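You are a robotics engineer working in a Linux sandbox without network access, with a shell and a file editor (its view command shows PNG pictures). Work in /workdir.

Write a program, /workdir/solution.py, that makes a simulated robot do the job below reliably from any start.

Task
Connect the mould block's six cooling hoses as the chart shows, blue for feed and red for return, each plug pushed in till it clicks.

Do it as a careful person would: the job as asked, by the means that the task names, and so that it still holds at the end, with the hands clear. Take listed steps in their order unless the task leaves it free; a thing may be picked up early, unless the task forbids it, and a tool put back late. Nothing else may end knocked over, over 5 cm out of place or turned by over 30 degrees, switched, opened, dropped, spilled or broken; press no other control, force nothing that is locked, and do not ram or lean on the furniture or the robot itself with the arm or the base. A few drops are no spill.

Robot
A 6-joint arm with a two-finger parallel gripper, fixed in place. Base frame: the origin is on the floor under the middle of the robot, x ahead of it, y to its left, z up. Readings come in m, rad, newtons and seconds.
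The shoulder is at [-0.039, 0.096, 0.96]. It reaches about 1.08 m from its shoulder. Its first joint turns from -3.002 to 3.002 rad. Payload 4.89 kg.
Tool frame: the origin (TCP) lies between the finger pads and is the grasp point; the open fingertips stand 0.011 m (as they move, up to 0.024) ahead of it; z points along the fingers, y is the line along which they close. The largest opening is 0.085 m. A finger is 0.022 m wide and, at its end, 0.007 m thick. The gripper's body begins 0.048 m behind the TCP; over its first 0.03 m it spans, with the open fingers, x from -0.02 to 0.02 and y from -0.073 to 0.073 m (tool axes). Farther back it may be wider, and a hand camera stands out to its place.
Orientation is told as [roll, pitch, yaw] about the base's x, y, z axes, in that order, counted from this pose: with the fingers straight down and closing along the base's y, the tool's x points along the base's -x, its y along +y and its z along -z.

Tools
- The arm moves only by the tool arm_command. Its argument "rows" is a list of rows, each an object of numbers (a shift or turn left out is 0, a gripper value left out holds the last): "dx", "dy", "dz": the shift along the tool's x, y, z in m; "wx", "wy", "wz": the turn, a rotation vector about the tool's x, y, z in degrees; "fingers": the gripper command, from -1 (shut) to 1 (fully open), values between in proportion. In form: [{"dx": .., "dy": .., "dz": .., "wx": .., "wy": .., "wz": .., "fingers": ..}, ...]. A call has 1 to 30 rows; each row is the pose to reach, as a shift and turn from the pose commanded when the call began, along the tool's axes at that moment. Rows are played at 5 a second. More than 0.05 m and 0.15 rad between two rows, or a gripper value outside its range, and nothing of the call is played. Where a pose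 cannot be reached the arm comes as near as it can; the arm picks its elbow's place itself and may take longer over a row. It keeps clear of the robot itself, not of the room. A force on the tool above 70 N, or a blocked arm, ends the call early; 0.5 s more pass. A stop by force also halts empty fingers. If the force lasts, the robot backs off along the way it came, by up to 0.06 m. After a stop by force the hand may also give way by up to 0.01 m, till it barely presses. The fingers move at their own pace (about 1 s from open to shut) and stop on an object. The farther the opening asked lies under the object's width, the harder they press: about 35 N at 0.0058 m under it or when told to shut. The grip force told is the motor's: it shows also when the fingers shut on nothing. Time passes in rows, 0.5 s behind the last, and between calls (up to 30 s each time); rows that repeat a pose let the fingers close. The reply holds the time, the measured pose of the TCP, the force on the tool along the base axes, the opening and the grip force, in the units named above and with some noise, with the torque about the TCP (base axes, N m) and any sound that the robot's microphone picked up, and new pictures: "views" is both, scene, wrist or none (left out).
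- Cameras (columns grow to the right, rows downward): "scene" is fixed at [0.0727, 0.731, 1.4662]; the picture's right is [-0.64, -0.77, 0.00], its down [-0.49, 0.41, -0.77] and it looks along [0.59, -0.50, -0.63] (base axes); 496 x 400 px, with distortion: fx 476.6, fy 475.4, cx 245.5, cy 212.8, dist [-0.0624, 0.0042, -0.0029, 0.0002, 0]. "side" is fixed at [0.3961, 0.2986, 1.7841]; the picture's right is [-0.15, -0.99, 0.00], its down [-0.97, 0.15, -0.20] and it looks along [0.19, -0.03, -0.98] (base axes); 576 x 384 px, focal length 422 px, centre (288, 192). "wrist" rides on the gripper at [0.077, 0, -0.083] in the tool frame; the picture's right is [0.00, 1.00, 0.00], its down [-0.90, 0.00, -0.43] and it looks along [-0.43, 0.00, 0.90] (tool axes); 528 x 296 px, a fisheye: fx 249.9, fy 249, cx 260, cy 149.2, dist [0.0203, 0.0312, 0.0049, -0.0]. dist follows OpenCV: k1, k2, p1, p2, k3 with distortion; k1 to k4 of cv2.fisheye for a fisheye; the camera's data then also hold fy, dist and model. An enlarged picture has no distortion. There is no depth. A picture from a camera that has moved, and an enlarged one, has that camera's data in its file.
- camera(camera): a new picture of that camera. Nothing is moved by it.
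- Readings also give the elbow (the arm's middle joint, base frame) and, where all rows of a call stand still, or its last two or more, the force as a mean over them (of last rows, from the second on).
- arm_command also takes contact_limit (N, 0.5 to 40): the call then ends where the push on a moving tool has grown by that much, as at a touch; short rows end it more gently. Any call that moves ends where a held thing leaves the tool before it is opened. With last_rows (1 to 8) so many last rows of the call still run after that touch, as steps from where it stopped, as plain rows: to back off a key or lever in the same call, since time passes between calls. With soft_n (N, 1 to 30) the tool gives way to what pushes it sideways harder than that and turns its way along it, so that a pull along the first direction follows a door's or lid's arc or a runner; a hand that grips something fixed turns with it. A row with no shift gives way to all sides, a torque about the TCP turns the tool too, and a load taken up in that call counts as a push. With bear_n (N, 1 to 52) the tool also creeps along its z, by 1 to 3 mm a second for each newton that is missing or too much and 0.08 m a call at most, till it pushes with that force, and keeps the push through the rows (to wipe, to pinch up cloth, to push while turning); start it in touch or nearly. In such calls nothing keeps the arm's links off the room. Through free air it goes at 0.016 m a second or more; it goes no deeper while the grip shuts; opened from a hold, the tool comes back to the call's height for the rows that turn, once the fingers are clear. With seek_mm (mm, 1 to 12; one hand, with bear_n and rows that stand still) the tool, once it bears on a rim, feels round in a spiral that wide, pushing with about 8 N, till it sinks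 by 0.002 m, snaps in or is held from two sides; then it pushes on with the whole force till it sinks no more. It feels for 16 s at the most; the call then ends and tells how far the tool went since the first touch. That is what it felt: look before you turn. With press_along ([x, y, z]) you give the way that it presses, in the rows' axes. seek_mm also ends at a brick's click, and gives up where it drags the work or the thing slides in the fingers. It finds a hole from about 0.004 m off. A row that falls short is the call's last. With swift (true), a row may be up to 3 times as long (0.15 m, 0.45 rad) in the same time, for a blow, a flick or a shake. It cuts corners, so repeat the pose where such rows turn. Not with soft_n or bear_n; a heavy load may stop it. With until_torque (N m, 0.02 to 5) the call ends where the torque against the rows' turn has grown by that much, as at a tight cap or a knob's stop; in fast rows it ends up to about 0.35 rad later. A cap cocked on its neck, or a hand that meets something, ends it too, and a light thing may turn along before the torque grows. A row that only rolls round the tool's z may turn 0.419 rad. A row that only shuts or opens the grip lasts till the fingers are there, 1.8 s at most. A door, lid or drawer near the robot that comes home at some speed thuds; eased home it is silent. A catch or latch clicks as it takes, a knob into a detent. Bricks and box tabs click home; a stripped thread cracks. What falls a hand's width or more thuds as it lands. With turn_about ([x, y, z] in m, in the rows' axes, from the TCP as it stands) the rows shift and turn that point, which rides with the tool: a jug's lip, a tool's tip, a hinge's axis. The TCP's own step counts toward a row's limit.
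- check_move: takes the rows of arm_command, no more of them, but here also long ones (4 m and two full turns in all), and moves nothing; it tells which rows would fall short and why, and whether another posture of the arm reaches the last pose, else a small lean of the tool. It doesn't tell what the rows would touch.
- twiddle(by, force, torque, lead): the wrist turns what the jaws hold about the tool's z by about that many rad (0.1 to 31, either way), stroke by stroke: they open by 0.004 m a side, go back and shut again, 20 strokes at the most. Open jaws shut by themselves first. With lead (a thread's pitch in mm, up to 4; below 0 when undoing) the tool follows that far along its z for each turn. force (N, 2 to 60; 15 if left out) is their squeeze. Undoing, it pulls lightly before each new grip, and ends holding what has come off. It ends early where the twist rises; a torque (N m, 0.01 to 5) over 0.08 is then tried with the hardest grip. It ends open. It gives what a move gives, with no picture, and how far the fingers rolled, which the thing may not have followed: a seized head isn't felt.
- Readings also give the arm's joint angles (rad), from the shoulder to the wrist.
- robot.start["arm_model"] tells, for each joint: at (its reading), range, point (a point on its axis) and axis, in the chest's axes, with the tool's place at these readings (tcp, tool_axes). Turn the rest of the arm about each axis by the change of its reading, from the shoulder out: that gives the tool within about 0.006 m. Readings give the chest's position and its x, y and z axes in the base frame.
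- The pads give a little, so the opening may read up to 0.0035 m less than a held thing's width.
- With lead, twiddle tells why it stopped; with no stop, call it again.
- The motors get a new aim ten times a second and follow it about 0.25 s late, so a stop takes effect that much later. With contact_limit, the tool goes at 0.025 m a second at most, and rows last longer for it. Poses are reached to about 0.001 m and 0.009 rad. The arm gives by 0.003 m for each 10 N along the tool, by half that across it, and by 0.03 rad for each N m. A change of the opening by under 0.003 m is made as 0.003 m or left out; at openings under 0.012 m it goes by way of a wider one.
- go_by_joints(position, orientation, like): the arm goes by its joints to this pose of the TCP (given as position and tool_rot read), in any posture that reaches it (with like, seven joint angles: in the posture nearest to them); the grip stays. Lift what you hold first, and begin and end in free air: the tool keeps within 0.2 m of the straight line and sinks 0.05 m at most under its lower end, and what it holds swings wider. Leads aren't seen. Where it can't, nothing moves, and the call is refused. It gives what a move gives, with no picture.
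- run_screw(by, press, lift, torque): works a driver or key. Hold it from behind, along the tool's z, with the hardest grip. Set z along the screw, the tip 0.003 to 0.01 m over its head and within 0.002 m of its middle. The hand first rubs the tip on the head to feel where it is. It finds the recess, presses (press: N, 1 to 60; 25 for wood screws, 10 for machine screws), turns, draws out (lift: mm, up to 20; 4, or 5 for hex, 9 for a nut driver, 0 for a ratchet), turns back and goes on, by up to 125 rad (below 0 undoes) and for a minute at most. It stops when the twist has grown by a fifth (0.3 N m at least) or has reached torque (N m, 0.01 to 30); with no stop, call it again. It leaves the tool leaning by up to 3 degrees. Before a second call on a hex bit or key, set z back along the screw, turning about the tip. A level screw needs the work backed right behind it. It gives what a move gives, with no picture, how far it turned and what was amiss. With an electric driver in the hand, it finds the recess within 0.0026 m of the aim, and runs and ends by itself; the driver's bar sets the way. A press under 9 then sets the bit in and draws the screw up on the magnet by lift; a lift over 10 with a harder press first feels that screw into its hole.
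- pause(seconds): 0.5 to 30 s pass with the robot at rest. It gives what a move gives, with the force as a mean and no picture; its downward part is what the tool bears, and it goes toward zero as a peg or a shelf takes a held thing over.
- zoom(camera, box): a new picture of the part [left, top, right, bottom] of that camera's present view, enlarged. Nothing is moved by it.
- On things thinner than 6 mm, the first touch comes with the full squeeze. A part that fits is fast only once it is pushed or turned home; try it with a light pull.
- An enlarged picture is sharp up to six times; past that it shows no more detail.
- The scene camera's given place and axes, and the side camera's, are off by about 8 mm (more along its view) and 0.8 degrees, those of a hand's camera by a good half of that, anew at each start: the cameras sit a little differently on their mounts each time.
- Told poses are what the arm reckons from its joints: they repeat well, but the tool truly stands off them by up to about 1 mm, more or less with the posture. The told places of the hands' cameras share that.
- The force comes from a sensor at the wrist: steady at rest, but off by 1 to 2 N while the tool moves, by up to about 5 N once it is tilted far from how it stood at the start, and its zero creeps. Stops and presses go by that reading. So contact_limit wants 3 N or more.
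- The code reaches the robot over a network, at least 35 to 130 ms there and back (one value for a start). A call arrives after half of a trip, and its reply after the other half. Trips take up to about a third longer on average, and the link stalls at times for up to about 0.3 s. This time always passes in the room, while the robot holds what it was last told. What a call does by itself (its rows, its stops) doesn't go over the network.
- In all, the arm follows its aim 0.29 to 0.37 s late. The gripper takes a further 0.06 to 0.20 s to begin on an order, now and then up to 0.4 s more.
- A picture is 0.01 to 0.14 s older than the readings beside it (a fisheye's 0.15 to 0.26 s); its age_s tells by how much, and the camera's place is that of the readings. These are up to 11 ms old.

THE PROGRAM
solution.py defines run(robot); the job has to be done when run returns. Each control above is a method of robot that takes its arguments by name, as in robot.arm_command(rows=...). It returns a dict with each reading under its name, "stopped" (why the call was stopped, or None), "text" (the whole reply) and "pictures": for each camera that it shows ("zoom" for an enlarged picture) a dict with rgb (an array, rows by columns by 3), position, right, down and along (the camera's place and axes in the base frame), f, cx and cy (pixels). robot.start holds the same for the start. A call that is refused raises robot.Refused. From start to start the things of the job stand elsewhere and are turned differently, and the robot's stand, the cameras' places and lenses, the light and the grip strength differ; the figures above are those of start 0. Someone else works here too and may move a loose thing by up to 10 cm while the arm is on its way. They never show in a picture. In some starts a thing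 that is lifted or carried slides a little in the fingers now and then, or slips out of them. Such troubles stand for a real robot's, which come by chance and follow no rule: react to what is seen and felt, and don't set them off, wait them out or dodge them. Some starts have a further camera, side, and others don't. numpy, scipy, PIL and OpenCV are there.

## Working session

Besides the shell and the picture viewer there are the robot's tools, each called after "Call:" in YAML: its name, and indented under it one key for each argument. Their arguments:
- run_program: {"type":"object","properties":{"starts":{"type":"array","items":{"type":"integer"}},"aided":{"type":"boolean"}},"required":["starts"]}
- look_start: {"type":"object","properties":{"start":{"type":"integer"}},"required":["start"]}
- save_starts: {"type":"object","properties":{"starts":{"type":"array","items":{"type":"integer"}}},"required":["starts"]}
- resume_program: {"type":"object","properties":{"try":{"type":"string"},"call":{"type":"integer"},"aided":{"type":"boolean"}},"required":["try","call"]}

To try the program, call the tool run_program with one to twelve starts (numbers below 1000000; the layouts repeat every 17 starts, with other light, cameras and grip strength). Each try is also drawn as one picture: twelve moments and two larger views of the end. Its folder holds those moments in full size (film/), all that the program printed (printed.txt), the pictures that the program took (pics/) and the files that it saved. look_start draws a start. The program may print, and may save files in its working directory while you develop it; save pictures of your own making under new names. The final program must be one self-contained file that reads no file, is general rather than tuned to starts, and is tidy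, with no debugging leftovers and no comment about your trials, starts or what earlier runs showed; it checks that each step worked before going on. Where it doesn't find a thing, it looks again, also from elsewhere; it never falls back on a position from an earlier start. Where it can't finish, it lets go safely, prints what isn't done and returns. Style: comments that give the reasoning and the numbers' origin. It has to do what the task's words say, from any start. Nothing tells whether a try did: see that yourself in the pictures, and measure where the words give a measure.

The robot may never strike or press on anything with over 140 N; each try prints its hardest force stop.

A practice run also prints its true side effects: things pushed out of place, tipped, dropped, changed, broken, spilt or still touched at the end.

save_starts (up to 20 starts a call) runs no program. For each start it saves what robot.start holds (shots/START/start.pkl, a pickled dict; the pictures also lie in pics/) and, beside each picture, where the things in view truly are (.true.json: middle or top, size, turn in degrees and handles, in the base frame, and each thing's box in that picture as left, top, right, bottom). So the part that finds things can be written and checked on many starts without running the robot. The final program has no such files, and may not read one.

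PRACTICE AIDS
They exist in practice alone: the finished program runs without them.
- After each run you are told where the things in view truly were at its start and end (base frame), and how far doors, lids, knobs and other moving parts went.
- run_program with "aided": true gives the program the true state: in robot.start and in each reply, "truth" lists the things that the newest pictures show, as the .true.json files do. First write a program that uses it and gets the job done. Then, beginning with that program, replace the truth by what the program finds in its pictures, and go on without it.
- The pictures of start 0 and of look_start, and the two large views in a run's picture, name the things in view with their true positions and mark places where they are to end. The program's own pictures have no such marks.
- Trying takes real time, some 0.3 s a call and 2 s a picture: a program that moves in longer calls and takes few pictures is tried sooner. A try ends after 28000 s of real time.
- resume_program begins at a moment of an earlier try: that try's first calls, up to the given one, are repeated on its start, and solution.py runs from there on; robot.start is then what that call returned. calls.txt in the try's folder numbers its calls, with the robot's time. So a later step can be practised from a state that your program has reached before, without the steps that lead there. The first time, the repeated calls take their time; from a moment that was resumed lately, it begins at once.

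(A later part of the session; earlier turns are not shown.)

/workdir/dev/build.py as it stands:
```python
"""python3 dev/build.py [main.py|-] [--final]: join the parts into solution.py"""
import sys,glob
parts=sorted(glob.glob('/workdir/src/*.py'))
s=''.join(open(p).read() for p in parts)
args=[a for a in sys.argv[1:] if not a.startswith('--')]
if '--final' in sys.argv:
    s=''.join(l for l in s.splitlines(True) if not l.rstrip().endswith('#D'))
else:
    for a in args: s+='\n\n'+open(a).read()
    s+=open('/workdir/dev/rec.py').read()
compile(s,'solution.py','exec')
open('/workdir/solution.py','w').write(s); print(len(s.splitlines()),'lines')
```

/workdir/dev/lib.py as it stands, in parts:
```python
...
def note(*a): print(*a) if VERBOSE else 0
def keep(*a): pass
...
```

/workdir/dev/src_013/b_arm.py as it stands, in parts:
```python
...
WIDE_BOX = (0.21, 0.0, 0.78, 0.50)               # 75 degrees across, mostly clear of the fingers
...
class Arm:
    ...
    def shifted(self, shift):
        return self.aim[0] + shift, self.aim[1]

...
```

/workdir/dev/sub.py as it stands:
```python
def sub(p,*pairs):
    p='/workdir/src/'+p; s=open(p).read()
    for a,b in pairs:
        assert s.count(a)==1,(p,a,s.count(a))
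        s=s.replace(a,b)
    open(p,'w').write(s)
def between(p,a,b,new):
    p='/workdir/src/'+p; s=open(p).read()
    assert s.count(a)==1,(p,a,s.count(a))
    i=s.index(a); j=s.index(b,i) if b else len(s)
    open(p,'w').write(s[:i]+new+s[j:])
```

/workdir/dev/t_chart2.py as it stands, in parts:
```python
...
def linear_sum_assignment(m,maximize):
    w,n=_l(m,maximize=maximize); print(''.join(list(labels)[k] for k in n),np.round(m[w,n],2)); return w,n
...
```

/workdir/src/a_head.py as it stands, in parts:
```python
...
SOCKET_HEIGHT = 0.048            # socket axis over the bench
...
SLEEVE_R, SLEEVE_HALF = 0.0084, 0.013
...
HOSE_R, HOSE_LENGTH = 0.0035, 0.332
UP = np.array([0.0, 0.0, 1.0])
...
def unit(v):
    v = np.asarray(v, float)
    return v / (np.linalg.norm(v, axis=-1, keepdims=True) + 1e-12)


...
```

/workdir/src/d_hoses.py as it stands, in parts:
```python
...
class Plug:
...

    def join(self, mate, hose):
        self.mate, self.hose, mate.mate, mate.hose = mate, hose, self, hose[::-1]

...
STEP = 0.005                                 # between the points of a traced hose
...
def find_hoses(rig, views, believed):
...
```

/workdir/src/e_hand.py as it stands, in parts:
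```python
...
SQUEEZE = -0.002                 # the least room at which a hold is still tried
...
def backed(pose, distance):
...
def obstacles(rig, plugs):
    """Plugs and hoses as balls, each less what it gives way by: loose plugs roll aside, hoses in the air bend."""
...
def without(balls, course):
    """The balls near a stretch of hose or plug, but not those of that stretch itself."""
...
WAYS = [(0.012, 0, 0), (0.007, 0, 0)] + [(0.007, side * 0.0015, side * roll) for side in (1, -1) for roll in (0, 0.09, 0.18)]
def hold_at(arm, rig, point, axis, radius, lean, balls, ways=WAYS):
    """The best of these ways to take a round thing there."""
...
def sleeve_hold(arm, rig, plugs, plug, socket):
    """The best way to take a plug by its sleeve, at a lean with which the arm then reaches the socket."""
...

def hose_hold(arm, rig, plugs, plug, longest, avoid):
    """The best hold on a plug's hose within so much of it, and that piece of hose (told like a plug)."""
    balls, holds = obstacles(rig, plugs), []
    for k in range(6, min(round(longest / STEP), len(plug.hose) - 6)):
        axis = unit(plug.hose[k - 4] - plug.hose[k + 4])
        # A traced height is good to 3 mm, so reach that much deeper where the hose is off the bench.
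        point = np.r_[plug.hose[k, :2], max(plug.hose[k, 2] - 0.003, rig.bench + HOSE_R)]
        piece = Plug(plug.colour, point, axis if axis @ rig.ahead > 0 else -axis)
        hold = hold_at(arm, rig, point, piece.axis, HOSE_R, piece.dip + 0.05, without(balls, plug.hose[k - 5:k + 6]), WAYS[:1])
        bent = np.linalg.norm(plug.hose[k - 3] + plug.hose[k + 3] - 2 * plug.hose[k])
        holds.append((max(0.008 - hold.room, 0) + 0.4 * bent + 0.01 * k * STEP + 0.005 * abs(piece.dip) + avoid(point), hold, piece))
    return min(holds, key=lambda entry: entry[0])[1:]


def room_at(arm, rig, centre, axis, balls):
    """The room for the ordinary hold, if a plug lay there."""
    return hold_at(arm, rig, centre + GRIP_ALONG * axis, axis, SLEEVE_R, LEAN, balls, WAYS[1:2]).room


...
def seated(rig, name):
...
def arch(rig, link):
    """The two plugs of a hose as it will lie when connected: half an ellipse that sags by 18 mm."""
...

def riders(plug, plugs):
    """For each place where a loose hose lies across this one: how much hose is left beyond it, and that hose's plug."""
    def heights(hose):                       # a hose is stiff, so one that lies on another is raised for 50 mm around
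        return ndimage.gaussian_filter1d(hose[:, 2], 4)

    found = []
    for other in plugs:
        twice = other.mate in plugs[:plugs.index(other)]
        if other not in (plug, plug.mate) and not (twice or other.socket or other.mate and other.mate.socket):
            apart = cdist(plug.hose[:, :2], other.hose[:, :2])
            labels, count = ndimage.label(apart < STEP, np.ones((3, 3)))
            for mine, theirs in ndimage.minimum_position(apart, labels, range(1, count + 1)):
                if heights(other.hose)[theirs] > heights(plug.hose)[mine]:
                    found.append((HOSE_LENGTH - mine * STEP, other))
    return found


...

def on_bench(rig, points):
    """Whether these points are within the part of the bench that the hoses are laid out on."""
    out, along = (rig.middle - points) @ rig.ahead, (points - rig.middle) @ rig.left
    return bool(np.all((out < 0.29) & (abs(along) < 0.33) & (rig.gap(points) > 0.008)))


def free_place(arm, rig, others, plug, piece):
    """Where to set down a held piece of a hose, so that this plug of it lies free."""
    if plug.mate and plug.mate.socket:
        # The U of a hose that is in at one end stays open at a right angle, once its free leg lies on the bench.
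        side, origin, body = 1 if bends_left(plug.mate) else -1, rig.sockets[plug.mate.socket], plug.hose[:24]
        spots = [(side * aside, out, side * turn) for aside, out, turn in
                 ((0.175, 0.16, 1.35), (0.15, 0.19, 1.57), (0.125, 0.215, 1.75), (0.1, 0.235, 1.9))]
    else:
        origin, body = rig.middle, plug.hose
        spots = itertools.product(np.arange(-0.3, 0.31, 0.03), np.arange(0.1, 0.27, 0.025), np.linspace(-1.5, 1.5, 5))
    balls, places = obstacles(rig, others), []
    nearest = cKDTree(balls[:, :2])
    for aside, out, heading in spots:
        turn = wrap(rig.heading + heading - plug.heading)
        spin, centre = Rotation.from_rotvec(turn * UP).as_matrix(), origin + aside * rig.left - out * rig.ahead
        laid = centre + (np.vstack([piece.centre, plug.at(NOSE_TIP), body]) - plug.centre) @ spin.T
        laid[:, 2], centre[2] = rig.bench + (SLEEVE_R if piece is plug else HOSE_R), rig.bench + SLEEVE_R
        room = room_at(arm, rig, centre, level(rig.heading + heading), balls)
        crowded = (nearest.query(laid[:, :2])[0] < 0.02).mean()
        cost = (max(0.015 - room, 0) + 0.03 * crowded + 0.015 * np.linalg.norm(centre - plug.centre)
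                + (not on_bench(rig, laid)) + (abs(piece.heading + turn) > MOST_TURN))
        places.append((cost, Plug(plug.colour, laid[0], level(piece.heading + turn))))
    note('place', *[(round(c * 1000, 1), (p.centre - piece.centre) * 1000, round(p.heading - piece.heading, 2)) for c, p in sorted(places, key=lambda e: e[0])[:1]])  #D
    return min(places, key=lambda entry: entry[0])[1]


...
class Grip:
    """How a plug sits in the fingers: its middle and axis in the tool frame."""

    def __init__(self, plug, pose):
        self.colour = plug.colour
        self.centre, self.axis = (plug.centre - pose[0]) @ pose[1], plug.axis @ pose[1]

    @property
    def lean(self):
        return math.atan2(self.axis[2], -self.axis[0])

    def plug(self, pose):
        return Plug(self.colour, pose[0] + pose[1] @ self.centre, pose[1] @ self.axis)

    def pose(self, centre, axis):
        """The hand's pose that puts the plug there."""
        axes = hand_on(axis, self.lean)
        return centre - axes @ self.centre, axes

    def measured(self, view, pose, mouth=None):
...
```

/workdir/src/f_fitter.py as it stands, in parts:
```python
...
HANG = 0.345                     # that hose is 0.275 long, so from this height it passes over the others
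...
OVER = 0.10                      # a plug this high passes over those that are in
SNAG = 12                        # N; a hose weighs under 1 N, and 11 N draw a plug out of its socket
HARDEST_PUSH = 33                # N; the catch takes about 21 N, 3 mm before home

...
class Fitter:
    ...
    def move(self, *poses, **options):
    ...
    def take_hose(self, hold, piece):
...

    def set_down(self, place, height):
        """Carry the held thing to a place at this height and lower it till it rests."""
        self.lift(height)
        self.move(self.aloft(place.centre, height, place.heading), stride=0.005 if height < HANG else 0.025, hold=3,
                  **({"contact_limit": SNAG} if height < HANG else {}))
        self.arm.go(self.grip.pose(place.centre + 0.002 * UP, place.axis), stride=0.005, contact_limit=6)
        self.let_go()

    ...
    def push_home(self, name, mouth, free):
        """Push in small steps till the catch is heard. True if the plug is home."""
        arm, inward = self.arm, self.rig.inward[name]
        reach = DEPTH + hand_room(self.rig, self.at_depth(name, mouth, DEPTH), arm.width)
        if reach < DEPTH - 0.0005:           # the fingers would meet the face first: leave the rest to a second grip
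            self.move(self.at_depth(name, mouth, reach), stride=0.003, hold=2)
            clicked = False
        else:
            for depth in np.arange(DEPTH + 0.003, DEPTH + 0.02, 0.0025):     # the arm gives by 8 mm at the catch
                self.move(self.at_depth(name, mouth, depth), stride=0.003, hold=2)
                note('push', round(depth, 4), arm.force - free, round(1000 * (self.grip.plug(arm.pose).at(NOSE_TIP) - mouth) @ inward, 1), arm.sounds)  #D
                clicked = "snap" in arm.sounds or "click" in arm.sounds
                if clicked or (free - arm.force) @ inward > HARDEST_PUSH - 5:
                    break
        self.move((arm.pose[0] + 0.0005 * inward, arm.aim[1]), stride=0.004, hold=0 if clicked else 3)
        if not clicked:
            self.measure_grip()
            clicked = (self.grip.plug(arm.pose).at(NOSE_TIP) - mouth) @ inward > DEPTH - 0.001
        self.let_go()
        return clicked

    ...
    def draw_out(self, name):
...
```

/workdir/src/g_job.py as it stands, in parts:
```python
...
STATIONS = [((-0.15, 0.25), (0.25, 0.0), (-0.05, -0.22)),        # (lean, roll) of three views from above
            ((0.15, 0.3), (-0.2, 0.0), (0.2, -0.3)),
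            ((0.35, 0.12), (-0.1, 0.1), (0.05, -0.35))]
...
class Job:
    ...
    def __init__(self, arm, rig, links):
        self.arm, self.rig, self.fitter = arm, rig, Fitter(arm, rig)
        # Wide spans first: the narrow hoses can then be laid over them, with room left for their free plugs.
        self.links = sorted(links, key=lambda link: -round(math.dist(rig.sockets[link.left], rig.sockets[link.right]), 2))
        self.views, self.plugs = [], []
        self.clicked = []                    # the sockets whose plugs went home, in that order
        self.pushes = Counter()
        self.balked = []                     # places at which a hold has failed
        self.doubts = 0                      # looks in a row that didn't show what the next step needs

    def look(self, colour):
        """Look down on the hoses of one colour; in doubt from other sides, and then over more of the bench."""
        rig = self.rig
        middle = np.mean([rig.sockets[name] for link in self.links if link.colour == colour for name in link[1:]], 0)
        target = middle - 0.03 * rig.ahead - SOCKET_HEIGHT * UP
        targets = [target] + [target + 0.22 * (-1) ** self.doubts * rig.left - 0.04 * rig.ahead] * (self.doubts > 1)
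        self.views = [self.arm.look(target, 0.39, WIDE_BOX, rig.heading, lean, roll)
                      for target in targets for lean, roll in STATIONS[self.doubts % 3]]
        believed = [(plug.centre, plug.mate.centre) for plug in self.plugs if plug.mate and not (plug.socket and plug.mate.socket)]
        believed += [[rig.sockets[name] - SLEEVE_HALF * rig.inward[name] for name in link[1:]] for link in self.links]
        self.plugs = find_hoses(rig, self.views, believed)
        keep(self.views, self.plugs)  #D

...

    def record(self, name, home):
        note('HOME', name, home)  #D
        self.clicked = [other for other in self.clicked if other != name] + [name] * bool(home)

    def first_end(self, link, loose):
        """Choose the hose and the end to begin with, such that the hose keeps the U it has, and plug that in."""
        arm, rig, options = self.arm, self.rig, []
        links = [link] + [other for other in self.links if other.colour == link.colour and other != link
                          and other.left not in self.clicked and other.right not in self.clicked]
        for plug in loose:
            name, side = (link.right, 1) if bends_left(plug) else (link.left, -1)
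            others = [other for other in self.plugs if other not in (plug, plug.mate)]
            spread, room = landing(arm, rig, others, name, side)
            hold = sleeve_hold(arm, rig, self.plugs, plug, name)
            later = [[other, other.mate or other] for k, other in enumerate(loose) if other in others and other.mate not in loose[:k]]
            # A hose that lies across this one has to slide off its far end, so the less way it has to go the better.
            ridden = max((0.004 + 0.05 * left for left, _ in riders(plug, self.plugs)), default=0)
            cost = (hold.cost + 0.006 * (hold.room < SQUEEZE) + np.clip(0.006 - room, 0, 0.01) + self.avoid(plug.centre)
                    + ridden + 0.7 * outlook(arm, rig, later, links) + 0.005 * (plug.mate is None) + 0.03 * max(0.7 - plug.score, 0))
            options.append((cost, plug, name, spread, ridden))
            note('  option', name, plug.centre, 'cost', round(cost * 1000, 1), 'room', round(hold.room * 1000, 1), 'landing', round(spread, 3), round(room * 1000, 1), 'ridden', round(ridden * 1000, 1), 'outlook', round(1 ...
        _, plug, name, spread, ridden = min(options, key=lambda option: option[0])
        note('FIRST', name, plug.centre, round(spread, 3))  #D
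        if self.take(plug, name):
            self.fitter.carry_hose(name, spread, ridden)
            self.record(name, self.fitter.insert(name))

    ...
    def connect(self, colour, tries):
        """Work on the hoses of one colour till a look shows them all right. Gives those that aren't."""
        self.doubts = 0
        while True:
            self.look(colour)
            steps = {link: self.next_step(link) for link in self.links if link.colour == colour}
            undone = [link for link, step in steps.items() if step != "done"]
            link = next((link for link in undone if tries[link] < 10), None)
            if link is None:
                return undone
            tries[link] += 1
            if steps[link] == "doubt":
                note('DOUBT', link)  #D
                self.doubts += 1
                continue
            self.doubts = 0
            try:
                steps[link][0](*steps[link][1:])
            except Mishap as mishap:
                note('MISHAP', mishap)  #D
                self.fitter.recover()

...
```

```bash
cd /workdir && python3 - <<'EOF'
exec(open('/workdir/dev/sub.py').read())
between('e_hand.py','def riders(plug, plugs):','def on_bench','''def crossings(plug, plugs):
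    """How far along this plug's hose others lie across it: loose ones, and those that are plugged in."""
    def heights(hose):                       # a hose is stiff, so one that lies on another is raised for 50 mm around
        return ndimage.gaussian_filter1d(hose[:, 2], 4)

    loose, fixed = [], []
    for k, other in enumerate(plugs):
        if other not in (plug, plug.mate) and other.mate not in plugs[:k]:
            apart = cdist(plug.hose[:, :2], other.hose[:, :2])
            labels, count = ndimage.label(apart < STEP, np.ones((3, 3)))
            for mine, theirs in ndimage.minimum_position(apart, labels, range(1, count + 1)):
                if heights(other.hose)[theirs] > heights(plug.hose)[mine]:
                    (fixed if other.socket or other.mate and other.mate.socket else loose).append(mine * STEP)
    return loose, fixed


def threaded(crossed, held=0.0):
    """How much of a hose has to pass under those crossings, if it is lifted so far from its first plug."""
    return max((place if place < held else HOSE_LENGTH - place for place in crossed), default=0.0)


def snared(plug, plugs):
    """Whether the hose's bend would hook onto a connected hose, if it were lifted by this plug."""
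    return threaded(crossings(plug, plugs)[1]) > HOSE_LENGTH / 2


def outlook(arm, rig, hoses, links):
    """The least want of room in store for these loose hoses, if one is taken after each of the links is made."""
    if not hoses or len(links) < 2:
        return 0.0
    wants = []
    for count in range(1, min(len(hoses), len(links) - 1) + 1):
        arches = [plug for link in links[:count] for plug in arch(rig, link)]
        balls = obstacles(rig, arches)
        wants.append([min(0.012 if snared(plug, arches) else np.clip(0.008 - room_at(arm, rig, plug.centre, plug.axis, balls), 0, 0.012)
                          for plug in hose) for hose in hoses])
    return np.array(wants)[linear_sum_assignment(wants)].sum()


''')
between('e_hand.py','def hose_hold(','def room_at','''def hose_hold(arm, rig, plugs, plug, avoid):
    """The best hold on a plug's hose, and that piece of hose (told like a plug)."""
    balls, holds = obstacles(rig, plugs), []
    loose, fixed = ([], []) if plug.tethered else crossings(plug, plugs)
    # A hose that is in at one end has to be held on its free leg, for that to be turned aside.
    for k in range(6, round(0.42 * HOSE_LENGTH / STEP) if plug.tethered else len(plug.hose) - 6):
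        axis = unit(plug.hose[k - 4] - plug.hose[k + 4])
        # A traced height is good to 3 mm, so reach that much deeper where the hose is off the bench.
        point = np.r_[plug.hose[k, :2], max(plug.hose[k, 2] - 0.003, rig.bench + HOSE_R)]
        piece = Plug(plug.colour, point, axis if axis @ rig.ahead > 0 else -axis)
        hold = hold_at(arm, rig, point, piece.axis, HOSE_R, piece.dip + 0.05, without(balls, plug.hose[k - 5:k + 6]), WAYS[:1])
        bent = np.linalg.norm(plug.hose[k - 3] + plug.hose[k + 3] - 2 * plug.hose[k])
        drag = 0.02 * threaded(loose, k * STEP) + 0.1 * threaded(fixed, k * STEP)
        holds.append((max(0.008 - hold.room, 0) + 0.4 * bent + 0.01 * k * STEP + 0.005 * abs(piece.dip) + drag + avoid(point),
                      hold, piece))
    return min(holds, key=lambda entry: entry[0])[1:]


''')
sub('e_hand.py',
("def free_place(arm, rig, others, plug, piece):","def free_place(arm, rig, others, plug, piece, middle):"),
('''    """Where to set down a held piece of a hose, so that this plug of it lies free."""
    if plug.mate and plug.mate.socket:''','''    """Where to set down a held piece of a hose, so that this plug of it lies free, and in sight of a look at middle."""
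    if plug.tethered:'''),
('''        origin, body = rig.middle, plug.hose
        spots = itertools.product(np.arange(-0.3, 0.31, 0.03),''','''        origin, body = middle, plug.hose
        spots = itertools.product(np.arange(-0.21, 0.22, 0.03),'''))
sub('d_hoses.py',
('''    def join(self, mate, hose):''','''    @property
    def tethered(self):
        return bool(self.mate and self.mate.socket)

    def join(self, mate, hose):'''))
sub('e_hand.py',("other.socket or other.mate and other.mate.socket else","other.socket or other.tethered else"))
sub('f_fitter.py',
("HARDEST_PUSH = 33                # N; the catch takes about 21 N, 3 mm before home","FIRM = 33                        # N; the catch takes 21 to 30 N, 3 mm before home"),
("> HARDEST_PUSH - 5:","> FIRM:"),
('''    def set_down(self, place, height):''','''    def drag_out(self):
        """Draw a held hose away from the faces, so that its plugs slide out under the arches before they rise."""
        self.move(backed(self.arm.aim, 0.02), self.arm.shifted(0.1 * (UP - self.rig.ahead)), stride=0.005, contact_limit=SNAG)

    def set_down(self, place, height):'''))
between('g_job.py','    def look(self, colour):','    def record','''    def middle(self, colour):
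        return np.mean([self.rig.sockets[name] for link in self.links if link.colour == colour for name in link[1:]], 0)

    def look(self, colour):
        """Look down on the hoses of one colour; in doubt from other sides, and then over more of the bench."""
        rig = self.rig
        target = self.middle(colour) - 0.03 * rig.ahead - SOCKET_HEIGHT * UP
        targets = [target] + [target + 0.22 * (-1) ** self.doubts * rig.left - 0.04 * rig.ahead] * (self.doubts > 1)
        self.views = [self.arm.look(target, 0.39, WIDE_BOX, rig.heading, lean, roll)
                      for target in targets for lean, roll in STATIONS[self.doubts % 3]]
        believed = [(plug.centre, plug.mate.centre) for plug in self.plugs if plug.mate and not (plug.socket and plug.tethered)]
        believed += [[rig.sockets[name] - SLEEVE_HALF * rig.inward[name] for name in link[1:]] for link in self.links]
        self.plugs = find_hoses(rig, self.views, believed)
        keep(self.views, self.plugs)  #D

    def avoid(self, place):
        return 0.01 * sum(np.linalg.norm(place - other) < 0.015 for other in self.tried)

    def is_free(self, plug, name):
        room = sleeve_hold(self.arm, self.rig, self.plugs, plug, name).room
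        return room - self.avoid(plug.centre) > SQUEEZE and (plug.tethered or not snared(plug, self.plugs))

    def take(self, plug, name):
        """Take the plug if it is free; else lay it where it is, for the next look. True if it is held."""
        if not (plug.socket or self.is_free(plug, name)):
            self.move_aside(plug)
            return False
        self.tried.append(plug.centre)
        self.fitter.take(self.views, self.plugs, plug, name)
        return True

    def move_aside(self, plug):
        """Lay a plug where it can be taken: out of its socket by its sleeve, from anywhere else by its hose."""
        note('ASIDE', plug.socket, plug.centre)  #D
        arm, rig, piece = self.arm, self.rig, plug
        if plug.socket:
            self.take(plug, plug.socket)
            self.pushes[plug.socket] = 0
            self.record(plug.socket, False)
            self.fitter.draw_out(plug.socket)
        else:
            hold, piece = hose_hold(arm, rig, self.plugs, plug, self.avoid)
            note('hose hold', round(hold.room * 1000, 1), round(np.linalg.norm(piece.centre - plug.centre), 3), piece.centre, round(piece.dip, 2), crossings(plug, self.plugs))  #D
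            self.tried.append(piece.centre)
            self.fitter.take_hose(hold, piece)
            if crossings(plug, self.plugs)[1] and not plug.tethered:
                self.fitter.drag_out()
        others = [other for other in self.plugs if other not in (plug, plug.mate)]
        others += [seated(rig, plug.mate.socket)] if plug.tethered else [end for link in self.links for end in arch(rig, link)]
        place = free_place(arm, rig, others, plug, piece, self.middle(plug.colour))
        self.fitter.set_down(place, OVER + 0.02 if plug.tethered else HANG)

''')
sub('g_job.py',
("        self.balked = []                     # places at which a hold has failed","        self.tried = []                      # where the hand has taken hold since a plug last went home"),
('''        self.clicked = [other for other in self.clicked if other != name] + [name] * bool(home)
''','''        self.clicked = [other for other in self.clicked if other != name]
        if home:
            self.clicked.append(name)
            self.tried = []
'''),
('''            ridden = max((0.004 + 0.05 * left for left, _ in riders(plug, self.plugs)), default=0)
            cost = (hold.cost + 0.006 * (hold.room < SQUEEZE) + np.clip''','''            under = threaded(sum(crossings(plug, self.plugs), []))
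            ridden = 0.004 + 0.05 * under if under else 0.0
            cost = (hold.cost + 0.006 * (not self.is_free(plug, name)) + np.clip'''),
("tries[link] < 10","tries[link] < 16"))
EOF
cat dev/t_plan.py
```

```text
"""first choices on the stored looks of the 010 layouts, and reach at the landing"""
exec(open('/workdir/dev/plan.py').read().split("if __name__")[0])
LINKS = [Link("blue", *p) for p in ("1B", "2C", "3A")] + [Link("red", *p) for p in ("D6", "E4", "F5")]
D={}
for f in glob.glob('/tmp/over_*.pkl'): D.update(pickle.load(open(f,'rb')))
class Stop(Exception): pass
for run in sorted({k[0] for k in D},key=lambda r:int(r.split('start')[1])):
    rig,trim=rig_of_run(run); s=load(run)[0][3]
    class R: start=s
    arm=Arm(R); job=Job(arm,rig,LINKS); f=job.fitter
    f.grip=Grip(Plug('',np.zeros(3),level(0)),(np.array([-0.01,0,0.018]),hand(0,0.26)))
    short=[round(1000*np.linalg.norm((f.grip.plug(f.aloft(rig.sockets[n]-0.03*rig.ahead,HANG,rig.heading,TILT)).centre-rig.sockets[n]+0.03*rig.ahead)[:2])) for n in '12AC6']
    print(run,'pulled in',short)
    for colour in ('red','blue'):
        best=max([D[run,n] for n in (23,29,35)],key=lambda P:sum(d['colour']==colour and d['mate'] is not None and d['centre'][2]<rig.bench+0.04 for d in P)-0.1*len(P))
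        ps=[Plug(d['colour'],d['centre'],d['axis'],d['score']) for d in best]
        for p,d in zip(ps,best): p.socket,p.hose,p.mate=d['socket'],d['hose'],None if d['mate'] is None else ps[d['mate']]
        job.plugs=ps; link=[l for l in job.links if l.colour==colour][0]; rec=[]
        note=lambda *a: rec.append(a)
        def take(*a): raise Stop
        job.take=take; t0=time.time()
        try: job.first_end(link,[p for p in ps if p.colour==colour and p.mate])
        except Stop: pass
        o=sorted([a for a in rec if a[0]=='  option'],key=lambda a:a[4])
        print('  ',colour,f'{time.time()-t0:.1f}s',' | '.join(f"{a[1]} s{round(-1000*(a[2]-rig.sockets['1'])@rig.left)} c{a[4]} room{a[6]:.0f} land{a[8]*1000:.0f}/{a[9]:.0f} rid{a[11]:.0f} out{a[13]:.0f}" for a in o[:3]))
```

```bash
cd /workdir && python3 dev/t_plan.py | cut -c1-200 | grep -v pulled && python3 dev/build.py
```

```text
   red 1.3s 6 s594 c16.8 room17 land75/10 rid0 out24 | D s283 c16.8 room16 land-80/15 rid8 out12 | D s544 c16.8 room17 land-100/8 rid0 out24
   blue 1.2s 1 s89 c0.0 room17 land-80/15 rid0 out0 | B s137 c0.0 room14 land105/15 rid0 out0 | 1 s-51 c9.5 room17 land-60/5 rid0 out12
   red 1.2s D s392 c8.4 room17 land-110/15 rid0 out12 | 6 s439 c8.4 room17 land80/15 rid0 out12 | 6 s542 c16.8 room17 land75/14 rid0 out24
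   blue 1.3s 1 s96 c8.4 room17 land-80/15 rid0 out12 | B s146 c8.4 room17 land80/14 rid0 out12 | 1 s179 c15.8 room4 land-80/15 rid7 out12
   red 1.3s D s284 c13.7 room12 land-80/15 rid0 out20 | D s420 c15.6 room-1 land-80/15 rid0 out12 | 6 s485 c18.7 room17 land80/15 rid13 out8
   blue 3.1s B s177 c15.6 room1 land85/-15 rid0 out0 | B s89 c23.1 room7 land85/-15 rid13 out0 | 1 s174 c33.0 room-14 land-40/-2 rid0 out0
   red 1.3s 6 s450 c8.4 room17 land80/15 rid0 out12 | D s400 c18.4 room17 land-110/-18 rid0 out12 | 6 s348 c20.3 room17 land85/-0 rid6 out12
   blue 1.2s 1 s63 c0.0 room22 land-80/15 rid0 out0 | B s118 c0.0 room22 land80/15 rid0 out0 | 1 s192 c8.4 room17 land-85/12 rid0 out12
   red 1.4s D s285 c10.1 room6 land-65/4 rid0 out12 | 6 s333 c14.3 room17 land45/0 rid0 out12 | 6 s541 c27.9 room1 land45/0 rid9 out12
   blue 1.3s B s38 c8.4 room17 land75/13 rid0 out12 | 1 s-10 c8.4 room17 land-80/15 rid0 out12 | 1 s213 c8.4 room10 land-80/15 rid0 out12
   red 1.3s 6 s438 c8.4 room17 land80/15 rid0 out12 | D s388 c8.4 room17 land-80/15 rid0 out12 | D s288 c9.5 room4 land-65/7 rid0 out12
   blue 1.3s 1 s-13 c13.5 room17 land-55/2 rid0 out13 | B s36 c19.4 room17 land80/-6 rid0 out13 | 1 s229 c21.8 room-0 land-55/2 rid0 out15
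   red 1.3s D s397 c0.2 room17 land-80/15 rid0 out0 | 6 s446 c0.2 room17 land80/15 rid0 out0 | D s286 c8.4 room15 land-70/11 rid0 out12
   blue 1.3s B s235 c12.4 room16 land70/10 rid0 out18 | B s117 c12.6 room18 land80/15 rid9 out6 | 1 s4 c13.1 room5 land-80/2 rid0 out12
   red 1.4s 6 s439 c0.0 room17 land80/15 rid0 out0 | D s395 c0.0 room17 land-80/15 rid0 out0 | D s517 c8.4 room17 land-80/15 rid0 out12
   blue 1.3s 1 s-28 c0.0 room17 land-80/15 rid0 out0 | 1 s196 c0.0 room18 land-80/15 rid0 out0 | B s246 c0.0 room13 land80/15 rid0 out0
   red 1.2s 6 s330 c0.0 room17 land80/15 rid0 out0 | D s280 c0.0 room6 land-80/15 rid0 out0 | D s516 c8.4 room17 land-110/15 rid0 out12
   blue 1.3s B s184 c0.0 room17 land80/15 rid0 out0 | 1 s136 c0.0 room17 land-80/15 rid0 out0 | B s12 c8.4 room17 land110/14 rid0 out12
   red 1.3s 6 s439 c4.3 room17 land80/15 rid0 out6 | D s390 c4.3 room17 land-80/15 rid0 out6 | D s500 c8.4 room17 land-70/10 rid0 out12
   blue 1.3s B s139 c0.0 room17 land110/15 rid0 out0 | 1 s91 c0.0 room14 land-80/15 rid0 out0 | B s36 c8.4 room17 land110/15 rid0 out12
   red 1.2s 6 s436 c7.3 room17 land80/15 rid0 out10 | D s386 c7.3 room17 land-100/15 rid0 out10 | D s280 c8.4 room17 land-80/15 rid0 out12
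   blue 1.4s 1 s-39 c8.4 room17 land-80/15 rid0 out12 | B s10 c8.4 room17 land105/15 rid0 out12 | B s132 c18.6 room13 land105/15 rid19 out0
   red 1.3s 6 s335 c8.4 room17 land80/15 rid0 out12 | D s287 c8.4 room17 land-80/15 rid0 out12 | D s416 c9.1 room5 land-110/15 rid0 out12
   blue 1.3s B s233 c8.4 room16 land75/14 rid0 out12 | 1 s186 c10.7 room17 land-110/4 rid0 out12 | 1 s22 c10.9 room17 land-80/15 rid10 out0
1586 lines
```

Call:
run_program:
  starts: [18,22,26,28,29,30,31,32,33,40]
  aided: true

```text
start 18: the program ran to its end; ended at 748 s after 349 calls; force stops 0; side effects: none; picture: runs/020_start18/film.png
truly, at the start (base frame, m): blue hose middle [0.617, 0.415, 0.745]; blue hose plug middle [0.723, 0.411, 0.748], turned 74.0 degrees; blue hose plug middle [0.71, 0.363, 0.748], turned 75.0 degrees; blue hose middle [0.733, 0.319, 0.745]; blue hose plug middle [0.829, 0.366, 0.748], turned 103.0 degrees; blue hose plug middle [0.84, 0.318, 0.748], turned 103.0 degrees; blue hose middle [0.713, 0.185, 0.745]; blue hose plug middle [0.813, 0.223, 0.748], turned 97.0 degrees; blue hose plug middle [0.819, 0.174, 0.748], turned 98.0 degrees; red hose middle [0.73, 0.077, 0.745]; red hose plug middle [0.825, 0.123, 0.748], turned 102.0 degrees; red hose plug middle [0.836, 0.074, 0.748], turned 103.0 degrees; red hose middle [0.662, -0.016, 0.745]; red hose plug middle [0.76, 0.024, 0.748], turned 99.0 degrees; red hose plug middle [0.768, -0.025, 0.748], turned 99.0 degrees; red hose middle [0.663, -0.094, 0.745]
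truly, at the end (base frame, m): blue hose middle [0.802, 0.291, 0.782]; blue hose plug middle [0.897, 0.325, 0.788], turned 90.0 degrees; blue hose plug middle [0.913, 0.264, 0.788], turned 86.0 degrees; blue hose middle [0.812, 0.315, 0.775]; blue hose plug middle [0.897, 0.415, 0.788], turned 92.0 degrees; blue hose plug middle [0.91, 0.22, 0.788], turned 84.0 degrees; blue hose middle [0.81, 0.271, 0.777]; blue hose plug middle [0.897, 0.37, 0.788], turned 92.0 degrees; blue hose plug middle [0.907, 0.175, 0.788], turned 84.0 degrees; red hose middle [0.817, 0.014, 0.775]; red hose plug middle [0.904, 0.128, 0.788], turned 89.0 degrees; red hose plug middle [0.897, -0.104, 0.788], turned 88.0 degrees; red hose middle [0.797, 0.038, 0.778]; red hose plug middle [0.902, 0.084, 0.788], turned 88.0 degrees; red hose plug middle [0.897, -0.015, 0.788], turned 90.0 degrees; red hose middle [0.796, -0.008, 0.781]
All six hoses are connected as the chart shows.

start 22: the program ran to its end; ended at 823 s after 386 calls; force stops 1, the hardest at 70 N; side effects: none; picture: runs/020_start22/film.png
truly, at the start (base frame, m): blue hose middle [0.644, 0.473, 0.745]; blue hose plug middle [0.75, 0.457, 0.748], turned 68.0 degrees; blue hose plug middle [0.731, 0.411, 0.748], turned 68.0 degrees; blue hose middle [0.643, 0.36, 0.745]; blue hose plug middle [0.749, 0.358, 0.748], turned 76.0 degrees; blue hose plug middle [0.737, 0.31, 0.748], turned 76.0 degrees; blue hose middle [0.62, 0.197, 0.745]; blue hose plug middle [0.721, 0.23, 0.748], turned 95.0 degrees; blue hose plug middle [0.725, 0.18, 0.748], turned 95.0 degrees; red hose middle [0.607, 0.113, 0.745]; red hose plug middle [0.711, 0.133, 0.748], turned 87.0 degrees; red hose plug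 middle [0.709, 0.083, 0.748], turned 88.0 degrees; red hose middle [0.654, -0.027, 0.745]; red hose plug middle [0.739, 0.037, 0.748], turned 114.0 degrees; red hose plug middle [0.759, -0.009, 0.748], turned 114.0 degrees; red hose middle [0.603, -0.105, 0.745]
truly, at the end (base frame, m): blue hose middle [0.697, 0.294, 0.782]; blue hose plug middle [0.797, 0.325, 0.788], turned 90.0 degrees; blue hose plug middle [0.804, 0.269, 0.788], turned 91.0 degrees; blue hose middle [0.709, 0.318, 0.776]; blue hose plug middle [0.797, 0.415, 0.788], turned 91.0 degrees; blue hose plug middle [0.805, 0.224, 0.788], turned 90.0 degrees; blue hose middle [0.709, 0.272, 0.778]; blue hose plug middle [0.797, 0.37, 0.788], turned 92.0 degrees; blue hose plug middle [0.806, 0.179, 0.788], turned 90.0 degrees; red hose middle [0.702, -0.002, 0.781]; red hose plug middle [0.81, 0.044, 0.788], turned 92.0 degrees; red hose plug middle [0.797, -0.06, 0.788], turned 89.0 degrees; red hose middle [0.719, 0.015, 0.775]; red hose plug middle [0.807, 0.133, 0.788], turned 94.0 degrees; red hose plug middle [0.797, -0.104, 0.788], turned 87.0 degrees; red hose middle [0.701, 0.04, 0.777]
All six hoses are connected as the chart shows.

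start 26: the program ran to its end; ended at 780 s after 351 calls; force stops 0; side effects: none; picture: runs/020_start26/film.png
truly, at the start (base frame, m): blue hose middle [0.526, 0.442, 0.745]; blue hose plug middle [0.633, 0.442, 0.748], turned 76.0 degrees; blue hose plug middle [0.621, 0.393, 0.748], turned 77.0 degrees; blue hose middle [0.482, 0.252, 0.745]; blue hose plug middle [0.588, 0.26, 0.748], turned 81.0 degrees; blue hose plug middle [0.58, 0.21, 0.748], turned 81.0 degrees; blue hose middle [0.576, 0.189, 0.748]; blue hose plug middle [0.676, 0.22, 0.749], turned 93.0 degrees; blue hose plug middle [0.681, 0.17, 0.749], turned 95.0 degrees; red hose middle [0.528, 0.116, 0.745]; red hose plug middle [0.633, 0.133, 0.748], turned 85.0 degrees; red hose plug middle [0.629, 0.083, 0.748], turned 85.0 degrees; red hose middle [0.574, -0.047, 0.745]; red hose plug middle [0.656, 0.022, 0.748], turned 117.0 degrees; red hose plug middle [0.678, -0.023, 0.748], turned 117.0 degrees; red hose middle [0.611, -0.151, 0.745]
truly, at the end (base frame, m): blue hose middle [0.654, 0.318, 0.777]; blue hose plug middle [0.747, 0.415, 0.788], turned 92.0 degrees; blue hose plug middle [0.747, 0.223, 0.788], turned 88.0 degrees; blue hose middle [0.643, 0.298, 0.784]; blue hose plug middle [0.747, 0.325, 0.788], turned 90.0 degrees; blue hose plug middle [0.747, 0.268, 0.788], turned 90.0 degrees; blue hose middle [0.652, 0.274, 0.781]; blue hose plug middle [0.747, 0.37, 0.788], turned 92.0 degrees; blue hose plug middle [0.747, 0.178, 0.788], turned 88.0 degrees; red hose middle [0.645, 0.036, 0.778]; red hose plug middle [0.747, 0.088, 0.788], turned 91.0 degrees; red hose plug middle [0.747, -0.015, 0.788], turned 90.0 degrees; red hose middle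 [0.663, 0.013, 0.775]; red hose plug middle [0.747, 0.132, 0.788], turned 93.0 degrees; red hose plug middle [0.747, -0.104, 0.788], turned 88.0 degrees; red hose middle [0.645, -0.009, 0.781]
All six hoses are connected as the chart shows.

start 28: the program ran to its end; ended at 718 s after 344 calls; force stops 0; side effects: none; picture: runs/020_start28/film.png
truly, at the start (base frame, m): blue hose middle [0.595, 0.587, 0.745]; blue hose plug middle [0.701, 0.576, 0.748], turned 71.0 degrees; blue hose plug middle [0.685, 0.528, 0.748], turned 71.0 degrees; blue hose middle [0.594, 0.479, 0.745]; blue hose plug middle [0.7, 0.474, 0.748], turned 74.0 degrees; blue hose plug middle [0.686, 0.426, 0.748], turned 74.0 degrees; blue hose middle [0.655, 0.345, 0.745]; blue hose plug middle [0.759, 0.369, 0.748], turned 89.0 degrees; blue hose plug middle [0.759, 0.319, 0.748], turned 89.0 degrees; red hose middle [0.582, 0.27, 0.745]; red hose plug middle [0.687, 0.284, 0.748], turned 84.0 degrees; red hose plug middle [0.682, 0.234, 0.748], turned 84.0 degrees; red hose middle [0.655, 0.131, 0.745]; red hose plug middle [0.751, 0.176, 0.748], turned 101.0 degrees; red hose plug middle [0.761, 0.127, 0.748], turned 102.0 degrees; red hose middle [0.648, 0.013, 0.745]
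truly, at the end (base frame, m): blue hose middle [0.693, 0.447, 0.781]; blue hose plug middle [0.797, 0.475, 0.788], turned 90.0 degrees; blue hose plug middle [0.796, 0.422, 0.788], turned 94.0 degrees; blue hose middle [0.706, 0.468, 0.775]; blue hose plug middle [0.797, 0.565, 0.788], turned 92.0 degrees; blue hose plug middle [0.8, 0.378, 0.788], turned 93.0 degrees; blue hose middle [0.707, 0.423, 0.778]; blue hose plug middle [0.797, 0.52, 0.788], turned 91.0 degrees; blue hose plug middle [0.803, 0.333, 0.788], turned 93.0 degrees; red hose middle [0.702, 0.191, 0.778]; red hose plug middle [0.811, 0.242, 0.788], turned 95.0 degrees; red hose plug middle [0.797, 0.136, 0.788], turned 89.0 degrees; red hose middle [0.719, 0.166, 0.775]; red hose plug middle [0.807, 0.286, 0.788], turned 97.0 degrees; red hose plug middle [0.796, 0.046, 0.788], turned 87.0 degrees; red hose middle [0.704, 0.147, 0.781]
All six hoses are connected as the chart shows.

start 29: the program ran to its end; ended at 830 s after 381 calls; force stops 0; side effects: none; picture: runs/020_start29/film.png
truly, at the start (base frame, m): blue hose middle [0.665, 0.58, 0.745]; blue hose plug middle [0.772, 0.58, 0.748], turned 77.0 degrees; blue hose plug middle [0.76, 0.532, 0.748], turned 77.0 degrees; blue hose middle [0.638, 0.409, 0.745]; blue hose plug middle [0.742, 0.432, 0.748], turned 89.0 degrees; blue hose plug middle [0.741, 0.382, 0.748], turned 89.0 degrees; blue hose middle [0.583, 0.279, 0.745]; blue hose plug middle [0.675, 0.332, 0.748], turned 106.0 degrees; blue hose plug middle [0.689, 0.284, 0.748], turned 106.0 degrees; red hose middle [0.611, 0.164, 0.745]; red hose plug middle [0.695, 0.229, 0.748], turned 114.0 degrees; red hose plug middle [0.716, 0.183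, 0.748], turned 114.0 degrees; red hose middle [0.579, 0.07, 0.745]; red hose plug middle [0.668, 0.127, 0.748], turned 109.0 degrees; red hose plug middle [0.685, 0.079, 0.748], turned 109.0 degrees; red hose middle [0.585, -0.061, 0.745]
truly, at the end (base frame, m): blue hose middle [0.693, 0.398, 0.782]; blue hose plug middle [0.797, 0.425, 0.788], turned 90.0 degrees; blue hose plug middle [0.797, 0.368, 0.788], turned 90.0 degrees; blue hose middle [0.705, 0.419, 0.775]; blue hose plug middle [0.797, 0.514, 0.788], turned 91.0 degrees; blue hose plug middle [0.797, 0.323, 0.788], turned 88.0 degrees; blue hose middle [0.704, 0.374, 0.777]; blue hose plug middle [0.797, 0.469, 0.788], turned 92.0 degrees; blue hose plug middle [0.797, 0.278, 0.788], turned 88.0 degrees; red hose middle [0.695, 0.092, 0.781]; red hose plug middle [0.797, 0.142, 0.788], turned 91.0 degrees; red hose plug middle [0.797, 0.04, 0.788], turned 90.0 degrees; red hose middle [0.713, 0.113, 0.775]; red hose plug middle [0.797, 0.231, 0.788], turned 93.0 degrees; red hose plug middle [0.797, -0.004, 0.788], turned 88.0 degrees; red hose middle [0.695, 0.136, 0.778]
All six hoses are connected as the chart shows.

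start 30: the program ran to its end; ended at 1588 s after 717 calls; force stops 0; side effects: none; picture: runs/020_start30/film.png
truly, at the start (base frame, m): blue hose middle [0.473, 0.462, 0.745]; blue hose plug middle [0.571, 0.504, 0.748], turned 100.0 degrees; blue hose plug middle [0.579, 0.455, 0.748], turned 100.0 degrees; blue hose middle [0.464, 0.33, 0.748]; blue hose plug middle [0.559, 0.379, 0.749], turned 104.0 degrees; blue hose plug middle [0.57, 0.334, 0.748], turned 106.0 degrees; blue hose middle [0.489, 0.317, 0.754]; blue hose plug middle [0.519, 0.218, 0.749], turned -156.0 degrees; blue hose plug middle [0.495, 0.218, 0.75], turned 171.0 degrees; red hose middle [0.534, 0.154, 0.745]; red hose plug middle [0.635, 0.185, 0.748], turned 94.0 degrees; red hose plug middle [0.638, 0.135, 0.748], turned 94.0 degrees; red hose middle [0.472, 0.068, 0.745]; red hose plug middle [0.577, 0.079, 0.748], turned 83.0 degrees; red hose plug middle [0.571, 0.029, 0.748], turned 82.0 degrees; red hose middle [0.479, -0.023, 0.745]
truly, at the end (base frame, m): blue hose middle [0.603, 0.366, 0.774]; blue hose plug middle [0.697, 0.464, 0.788], turned 92.0 degrees; blue hose plug middle [0.691, 0.264, 0.788], turned 89.0 degrees; blue hose middle [0.555, 0.414, 0.785]; blue hose plug middle [0.696, 0.42, 0.788], turned 90.0 degrees; blue hose plug middle [0.447, 0.358, 0.75], turned 90.0 degrees; blue hose middle [0.59, 0.344, 0.785]; blue hose plug middle [0.69, 0.308, 0.788], turned -89.0 degrees; blue hose plug middle [0.697, 0.375, 0.788], turned -90.0 degrees; red hose middle [0.594, 0.038, 0.777]; red hose plug middle [0.695, 0.083, 0.788], turned 92.0 degrees; red hose plug middle [0.697, -0.01, 0.788], turned 89.0 degrees; red hose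 middle [0.609, 0.056, 0.776]; red hose plug middle [0.693, 0.172, 0.788], turned 94.0 degrees; red hose plug middle [0.697, -0.054, 0.788], turned 88.0 degrees; red hose middle [0.593, 0.079, 0.778]
Not done: the blue hose from 2 to C.

start 31: the program ran to its end; ended at 829 s after 386 calls; force stops 0; side effects: none; picture: runs/020_start31/film.png
truly, at the start (base frame, m): blue hose middle [0.617, 0.58, 0.745]; blue hose plug middle [0.723, 0.583, 0.748], turned 78.0 degrees; blue hose plug middle [0.713, 0.534, 0.748], turned 78.0 degrees; blue hose middle [0.558, 0.44, 0.745]; blue hose plug middle [0.663, 0.424, 0.748], turned 68.0 degrees; blue hose plug middle [0.644, 0.377, 0.748], turned 68.0 degrees; blue hose middle [0.615, 0.341, 0.745]; blue hose plug middle [0.722, 0.338, 0.748], turned 75.0 degrees; blue hose plug middle [0.709, 0.29, 0.748], turned 75.0 degrees; red hose middle [0.638, 0.211, 0.745]; red hose plug middle [0.741, 0.24, 0.748], turned 92.0 degrees; red hose plug middle [0.743, 0.19, 0.748], turned 92.0 degrees; red hose middle [0.65, 0.081, 0.745]; red hose plug middle [0.747, 0.125, 0.748], turned 101.0 degrees; red hose plug middle [0.757, 0.076, 0.748], turned 101.0 degrees; red hose middle [0.593, -0.02, 0.745]
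truly, at the end (base frame, m): blue hose middle [0.697, 0.393, 0.782]; blue hose plug middle [0.797, 0.425, 0.788], turned 90.0 degrees; blue hose plug middle [0.805, 0.371, 0.788], turned 93.0 degrees; blue hose middle [0.71, 0.417, 0.775]; blue hose plug middle [0.797, 0.515, 0.788], turned 92.0 degrees; blue hose plug middle [0.807, 0.326, 0.788], turned 92.0 degrees; blue hose middle [0.711, 0.37, 0.778]; blue hose plug middle [0.797, 0.47, 0.788], turned 92.0 degrees; blue hose plug middle [0.81, 0.281, 0.788], turned 92.0 degrees; red hose middle [0.706, 0.099, 0.78]; red hose plug middle [0.818, 0.146, 0.788], turned 94.0 degrees; red hose plug middle [0.797, 0.041, 0.788], turned 89.0 degrees; red hose middle [0.722, 0.116, 0.774]; red hose plug middle [0.813, 0.235, 0.788], turned 96.0 degrees; red hose plug middle [0.797, -0.004, 0.788], turned 88.0 degrees; red hose middle [0.705, 0.143, 0.777]
All six hoses are connected as the chart shows.

start 32: the program ran to its end; ended at 825 s after 371 calls; force stops 0; side effects: none; picture: runs/020_start32/film.png
truly, at the start (base frame, m): blue hose middle [0.588, 0.501, 0.747]; blue hose plug middle [0.627, 0.601, 0.755], turned 146.0 degrees; blue hose plug middle [0.668, 0.571, 0.749], turned 145.0 degrees; blue hose middle [0.64, 0.573, 0.745]; blue hose plug middle [0.745, 0.593, 0.748], turned 87.0 degrees; blue hose plug middle [0.743, 0.543, 0.748], turned 88.0 degrees; blue hose middle [0.625, 0.371, 0.745]; blue hose plug middle [0.714, 0.43, 0.748], turned 110.0 degrees; blue hose plug middle [0.731, 0.383, 0.748], turned 110.0 degrees; red hose middle [0.642, 0.272, 0.745]; red hose plug middle [0.731, 0.329, 0.748], turned 108.0 degrees; red hose plug middle [0.748,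 0.281, 0.748], turned 109.0 degrees; red hose middle [0.58, 0.19, 0.745]; red hose plug middle [0.683, 0.199, 0.748], turned 82.0 degrees; red hose plug middle [0.682, 0.168, 0.748], turned 90.0 degrees; red hose middle [0.576, 0.091, 0.745]
truly, at the end (base frame, m): blue hose middle [0.705, 0.473, 0.778]; blue hose plug middle [0.797, 0.57, 0.788], turned 92.0 degrees; blue hose plug middle [0.8, 0.377, 0.788], turned 87.0 degrees; blue hose middle [0.695, 0.491, 0.785]; blue hose plug middle [0.801, 0.467, 0.788], turned -90.0 degrees; blue hose plug middle [0.797, 0.525, 0.788], turned -90.0 degrees; blue hose middle [0.706, 0.517, 0.775]; blue hose plug middle [0.797, 0.615, 0.788], turned 91.0 degrees; blue hose plug middle [0.8, 0.422, 0.788], turned 88.0 degrees; red hose middle [0.714, 0.214, 0.775]; red hose plug middle [0.799, 0.331, 0.788], turned 92.0 degrees; red hose plug middle [0.797, 0.096, 0.788], turned 87.0 degrees; red hose middle [0.696, 0.191, 0.78]; red hose plug middle [0.799, 0.241, 0.788], turned 91.0 degrees; red hose plug middle [0.797, 0.14, 0.788], turned 90.0 degrees; red hose middle [0.696, 0.237, 0.778]
All six hoses are connected as the chart shows.

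start 33: the program ran to its end; ended at 1714 s after 674 calls; force stops 0; side effects: none; picture: runs/020_start33/film.png
truly, at the start (base frame, m): blue hose middle [0.571, 0.667, 0.745]; blue hose plug middle [0.678, 0.662, 0.748], turned 74.0 degrees; blue hose plug middle [0.664, 0.614, 0.748], turned 74.0 degrees; blue hose middle [0.557, 0.477, 0.745]; blue hose plug middle [0.647, 0.533, 0.748], turned 109.0 degrees; blue hose plug middle [0.663, 0.486, 0.748], turned 109.0 degrees; blue hose middle [0.617, 0.404, 0.745]; blue hose plug middle [0.722, 0.42, 0.748], turned 85.0 degrees; blue hose plug middle [0.718, 0.37, 0.748], turned 85.0 degrees; red hose middle [0.554, 0.286, 0.745]; red hose plug middle [0.647, 0.335, 0.748], turned 104.0 degrees; red hose plug middle [0.662, 0.287, 0.748], turned 104.0 degrees; red hose middle [0.514, 0.204, 0.745]; red hose plug middle [0.616, 0.223, 0.748], turned 87.0 degrees; red hose plug middle [0.618, 0.193, 0.748], turned 97.0 degrees; red hose middle [0.594, 0.04, 0.745]
truly, at the end (base frame, m): blue hose middle [0.665, 0.469, 0.78]; blue hose plug middle [0.747, 0.57, 0.788], turned 92.0 degrees; blue hose plug middle [0.768, 0.382, 0.788], turned 94.0 degrees; blue hose middle [0.663, 0.514, 0.776]; blue hose plug middle [0.747, 0.615, 0.788], turned 91.0 degrees; blue hose plug middle [0.764, 0.427, 0.788], turned 93.0 degrees; blue hose middle [0.651, 0.486, 0.786]; blue hose plug middle [0.76, 0.471, 0.788], turned -85.0 degrees; blue hose plug middle [0.747, 0.525, 0.788], turned -90.0 degrees; red hose middle [0.622, 0.161, 0.763]; red hose plug middle [0.746, 0.14, 0.788], turned -89.0 degrees; red hose plug middle [0.652, 0.284, 0.749], turned -28.0 degrees; red hose middle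 [0.661, 0.246, 0.78]; red hose plug middle [0.776, 0.291, 0.788], turned 96.0 degrees; red hose plug middle [0.747, 0.186, 0.788], turned 89.0 degrees; red hose middle [0.676, 0.217, 0.776]
Not done: the red hose from F to 5.

start 40: the program ran to its end; ended at 998 s after 430 calls; force stops 0; side effects: none; picture: runs/020_start40/film.png
truly, at the start (base frame, m): blue hose middle [0.532, 0.628, 0.745]; blue hose plug middle [0.638, 0.624, 0.748], turned 74.0 degrees; blue hose plug middle [0.625, 0.575, 0.748], turned 74.0 degrees; blue hose middle [0.567, 0.462, 0.745]; blue hose plug middle [0.652, 0.525, 0.748], turned 113.0 degrees; blue hose plug middle [0.673, 0.476, 0.748], turned 111.0 degrees; blue hose middle [0.6, 0.398, 0.747]; blue hose plug middle [0.706, 0.402, 0.749], turned 79.0 degrees; blue hose plug middle [0.699, 0.36, 0.748], turned 83.0 degrees; red hose middle [0.543, 0.334, 0.745]; red hose plug middle [0.649, 0.33, 0.748], turned 74.0 degrees; red hose plug middle [0.635, 0.281, 0.748], turned 74.0 degrees; red hose middle [0.593, 0.176, 0.753]; red hose plug middle [0.69, 0.213, 0.749], turned 97.0 degrees; red hose plug middle [0.698, 0.182, 0.748], turned 105.0 degrees; red hose middle [0.529, 0.131, 0.747]
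truly, at the end (base frame, m): blue hose middle [0.655, 0.517, 0.775]; blue hose plug middle [0.747, 0.614, 0.788], turned 92.0 degrees; blue hose plug middle [0.747, 0.425, 0.788], turned 93.0 degrees; blue hose middle [0.641, 0.494, 0.787]; blue hose plug middle [0.742, 0.469, 0.788], turned -85.0 degrees; blue hose plug middle [0.747, 0.525, 0.788], turned -90.0 degrees; blue hose middle [0.656, 0.471, 0.779]; blue hose plug middle [0.747, 0.569, 0.788], turned 92.0 degrees; blue hose plug middle [0.751, 0.381, 0.788], turned 93.0 degrees; red hose middle [0.668, 0.214, 0.775]; red hose plug middle [0.756, 0.334, 0.788], turned 98.0 degrees; red hose plug middle [0.747, 0.096, 0.788], turned 88.0 degrees; red hose middle [0.654, 0.196, 0.785]; red hose plug middle [0.747, 0.14, 0.788], turned -90.0 degrees; red hose plug middle [0.765, 0.245, 0.788], turned -84.0 degrees; red hose middle [0.652, 0.235, 0.779]
All six hoses are connected as the chart shows.
```

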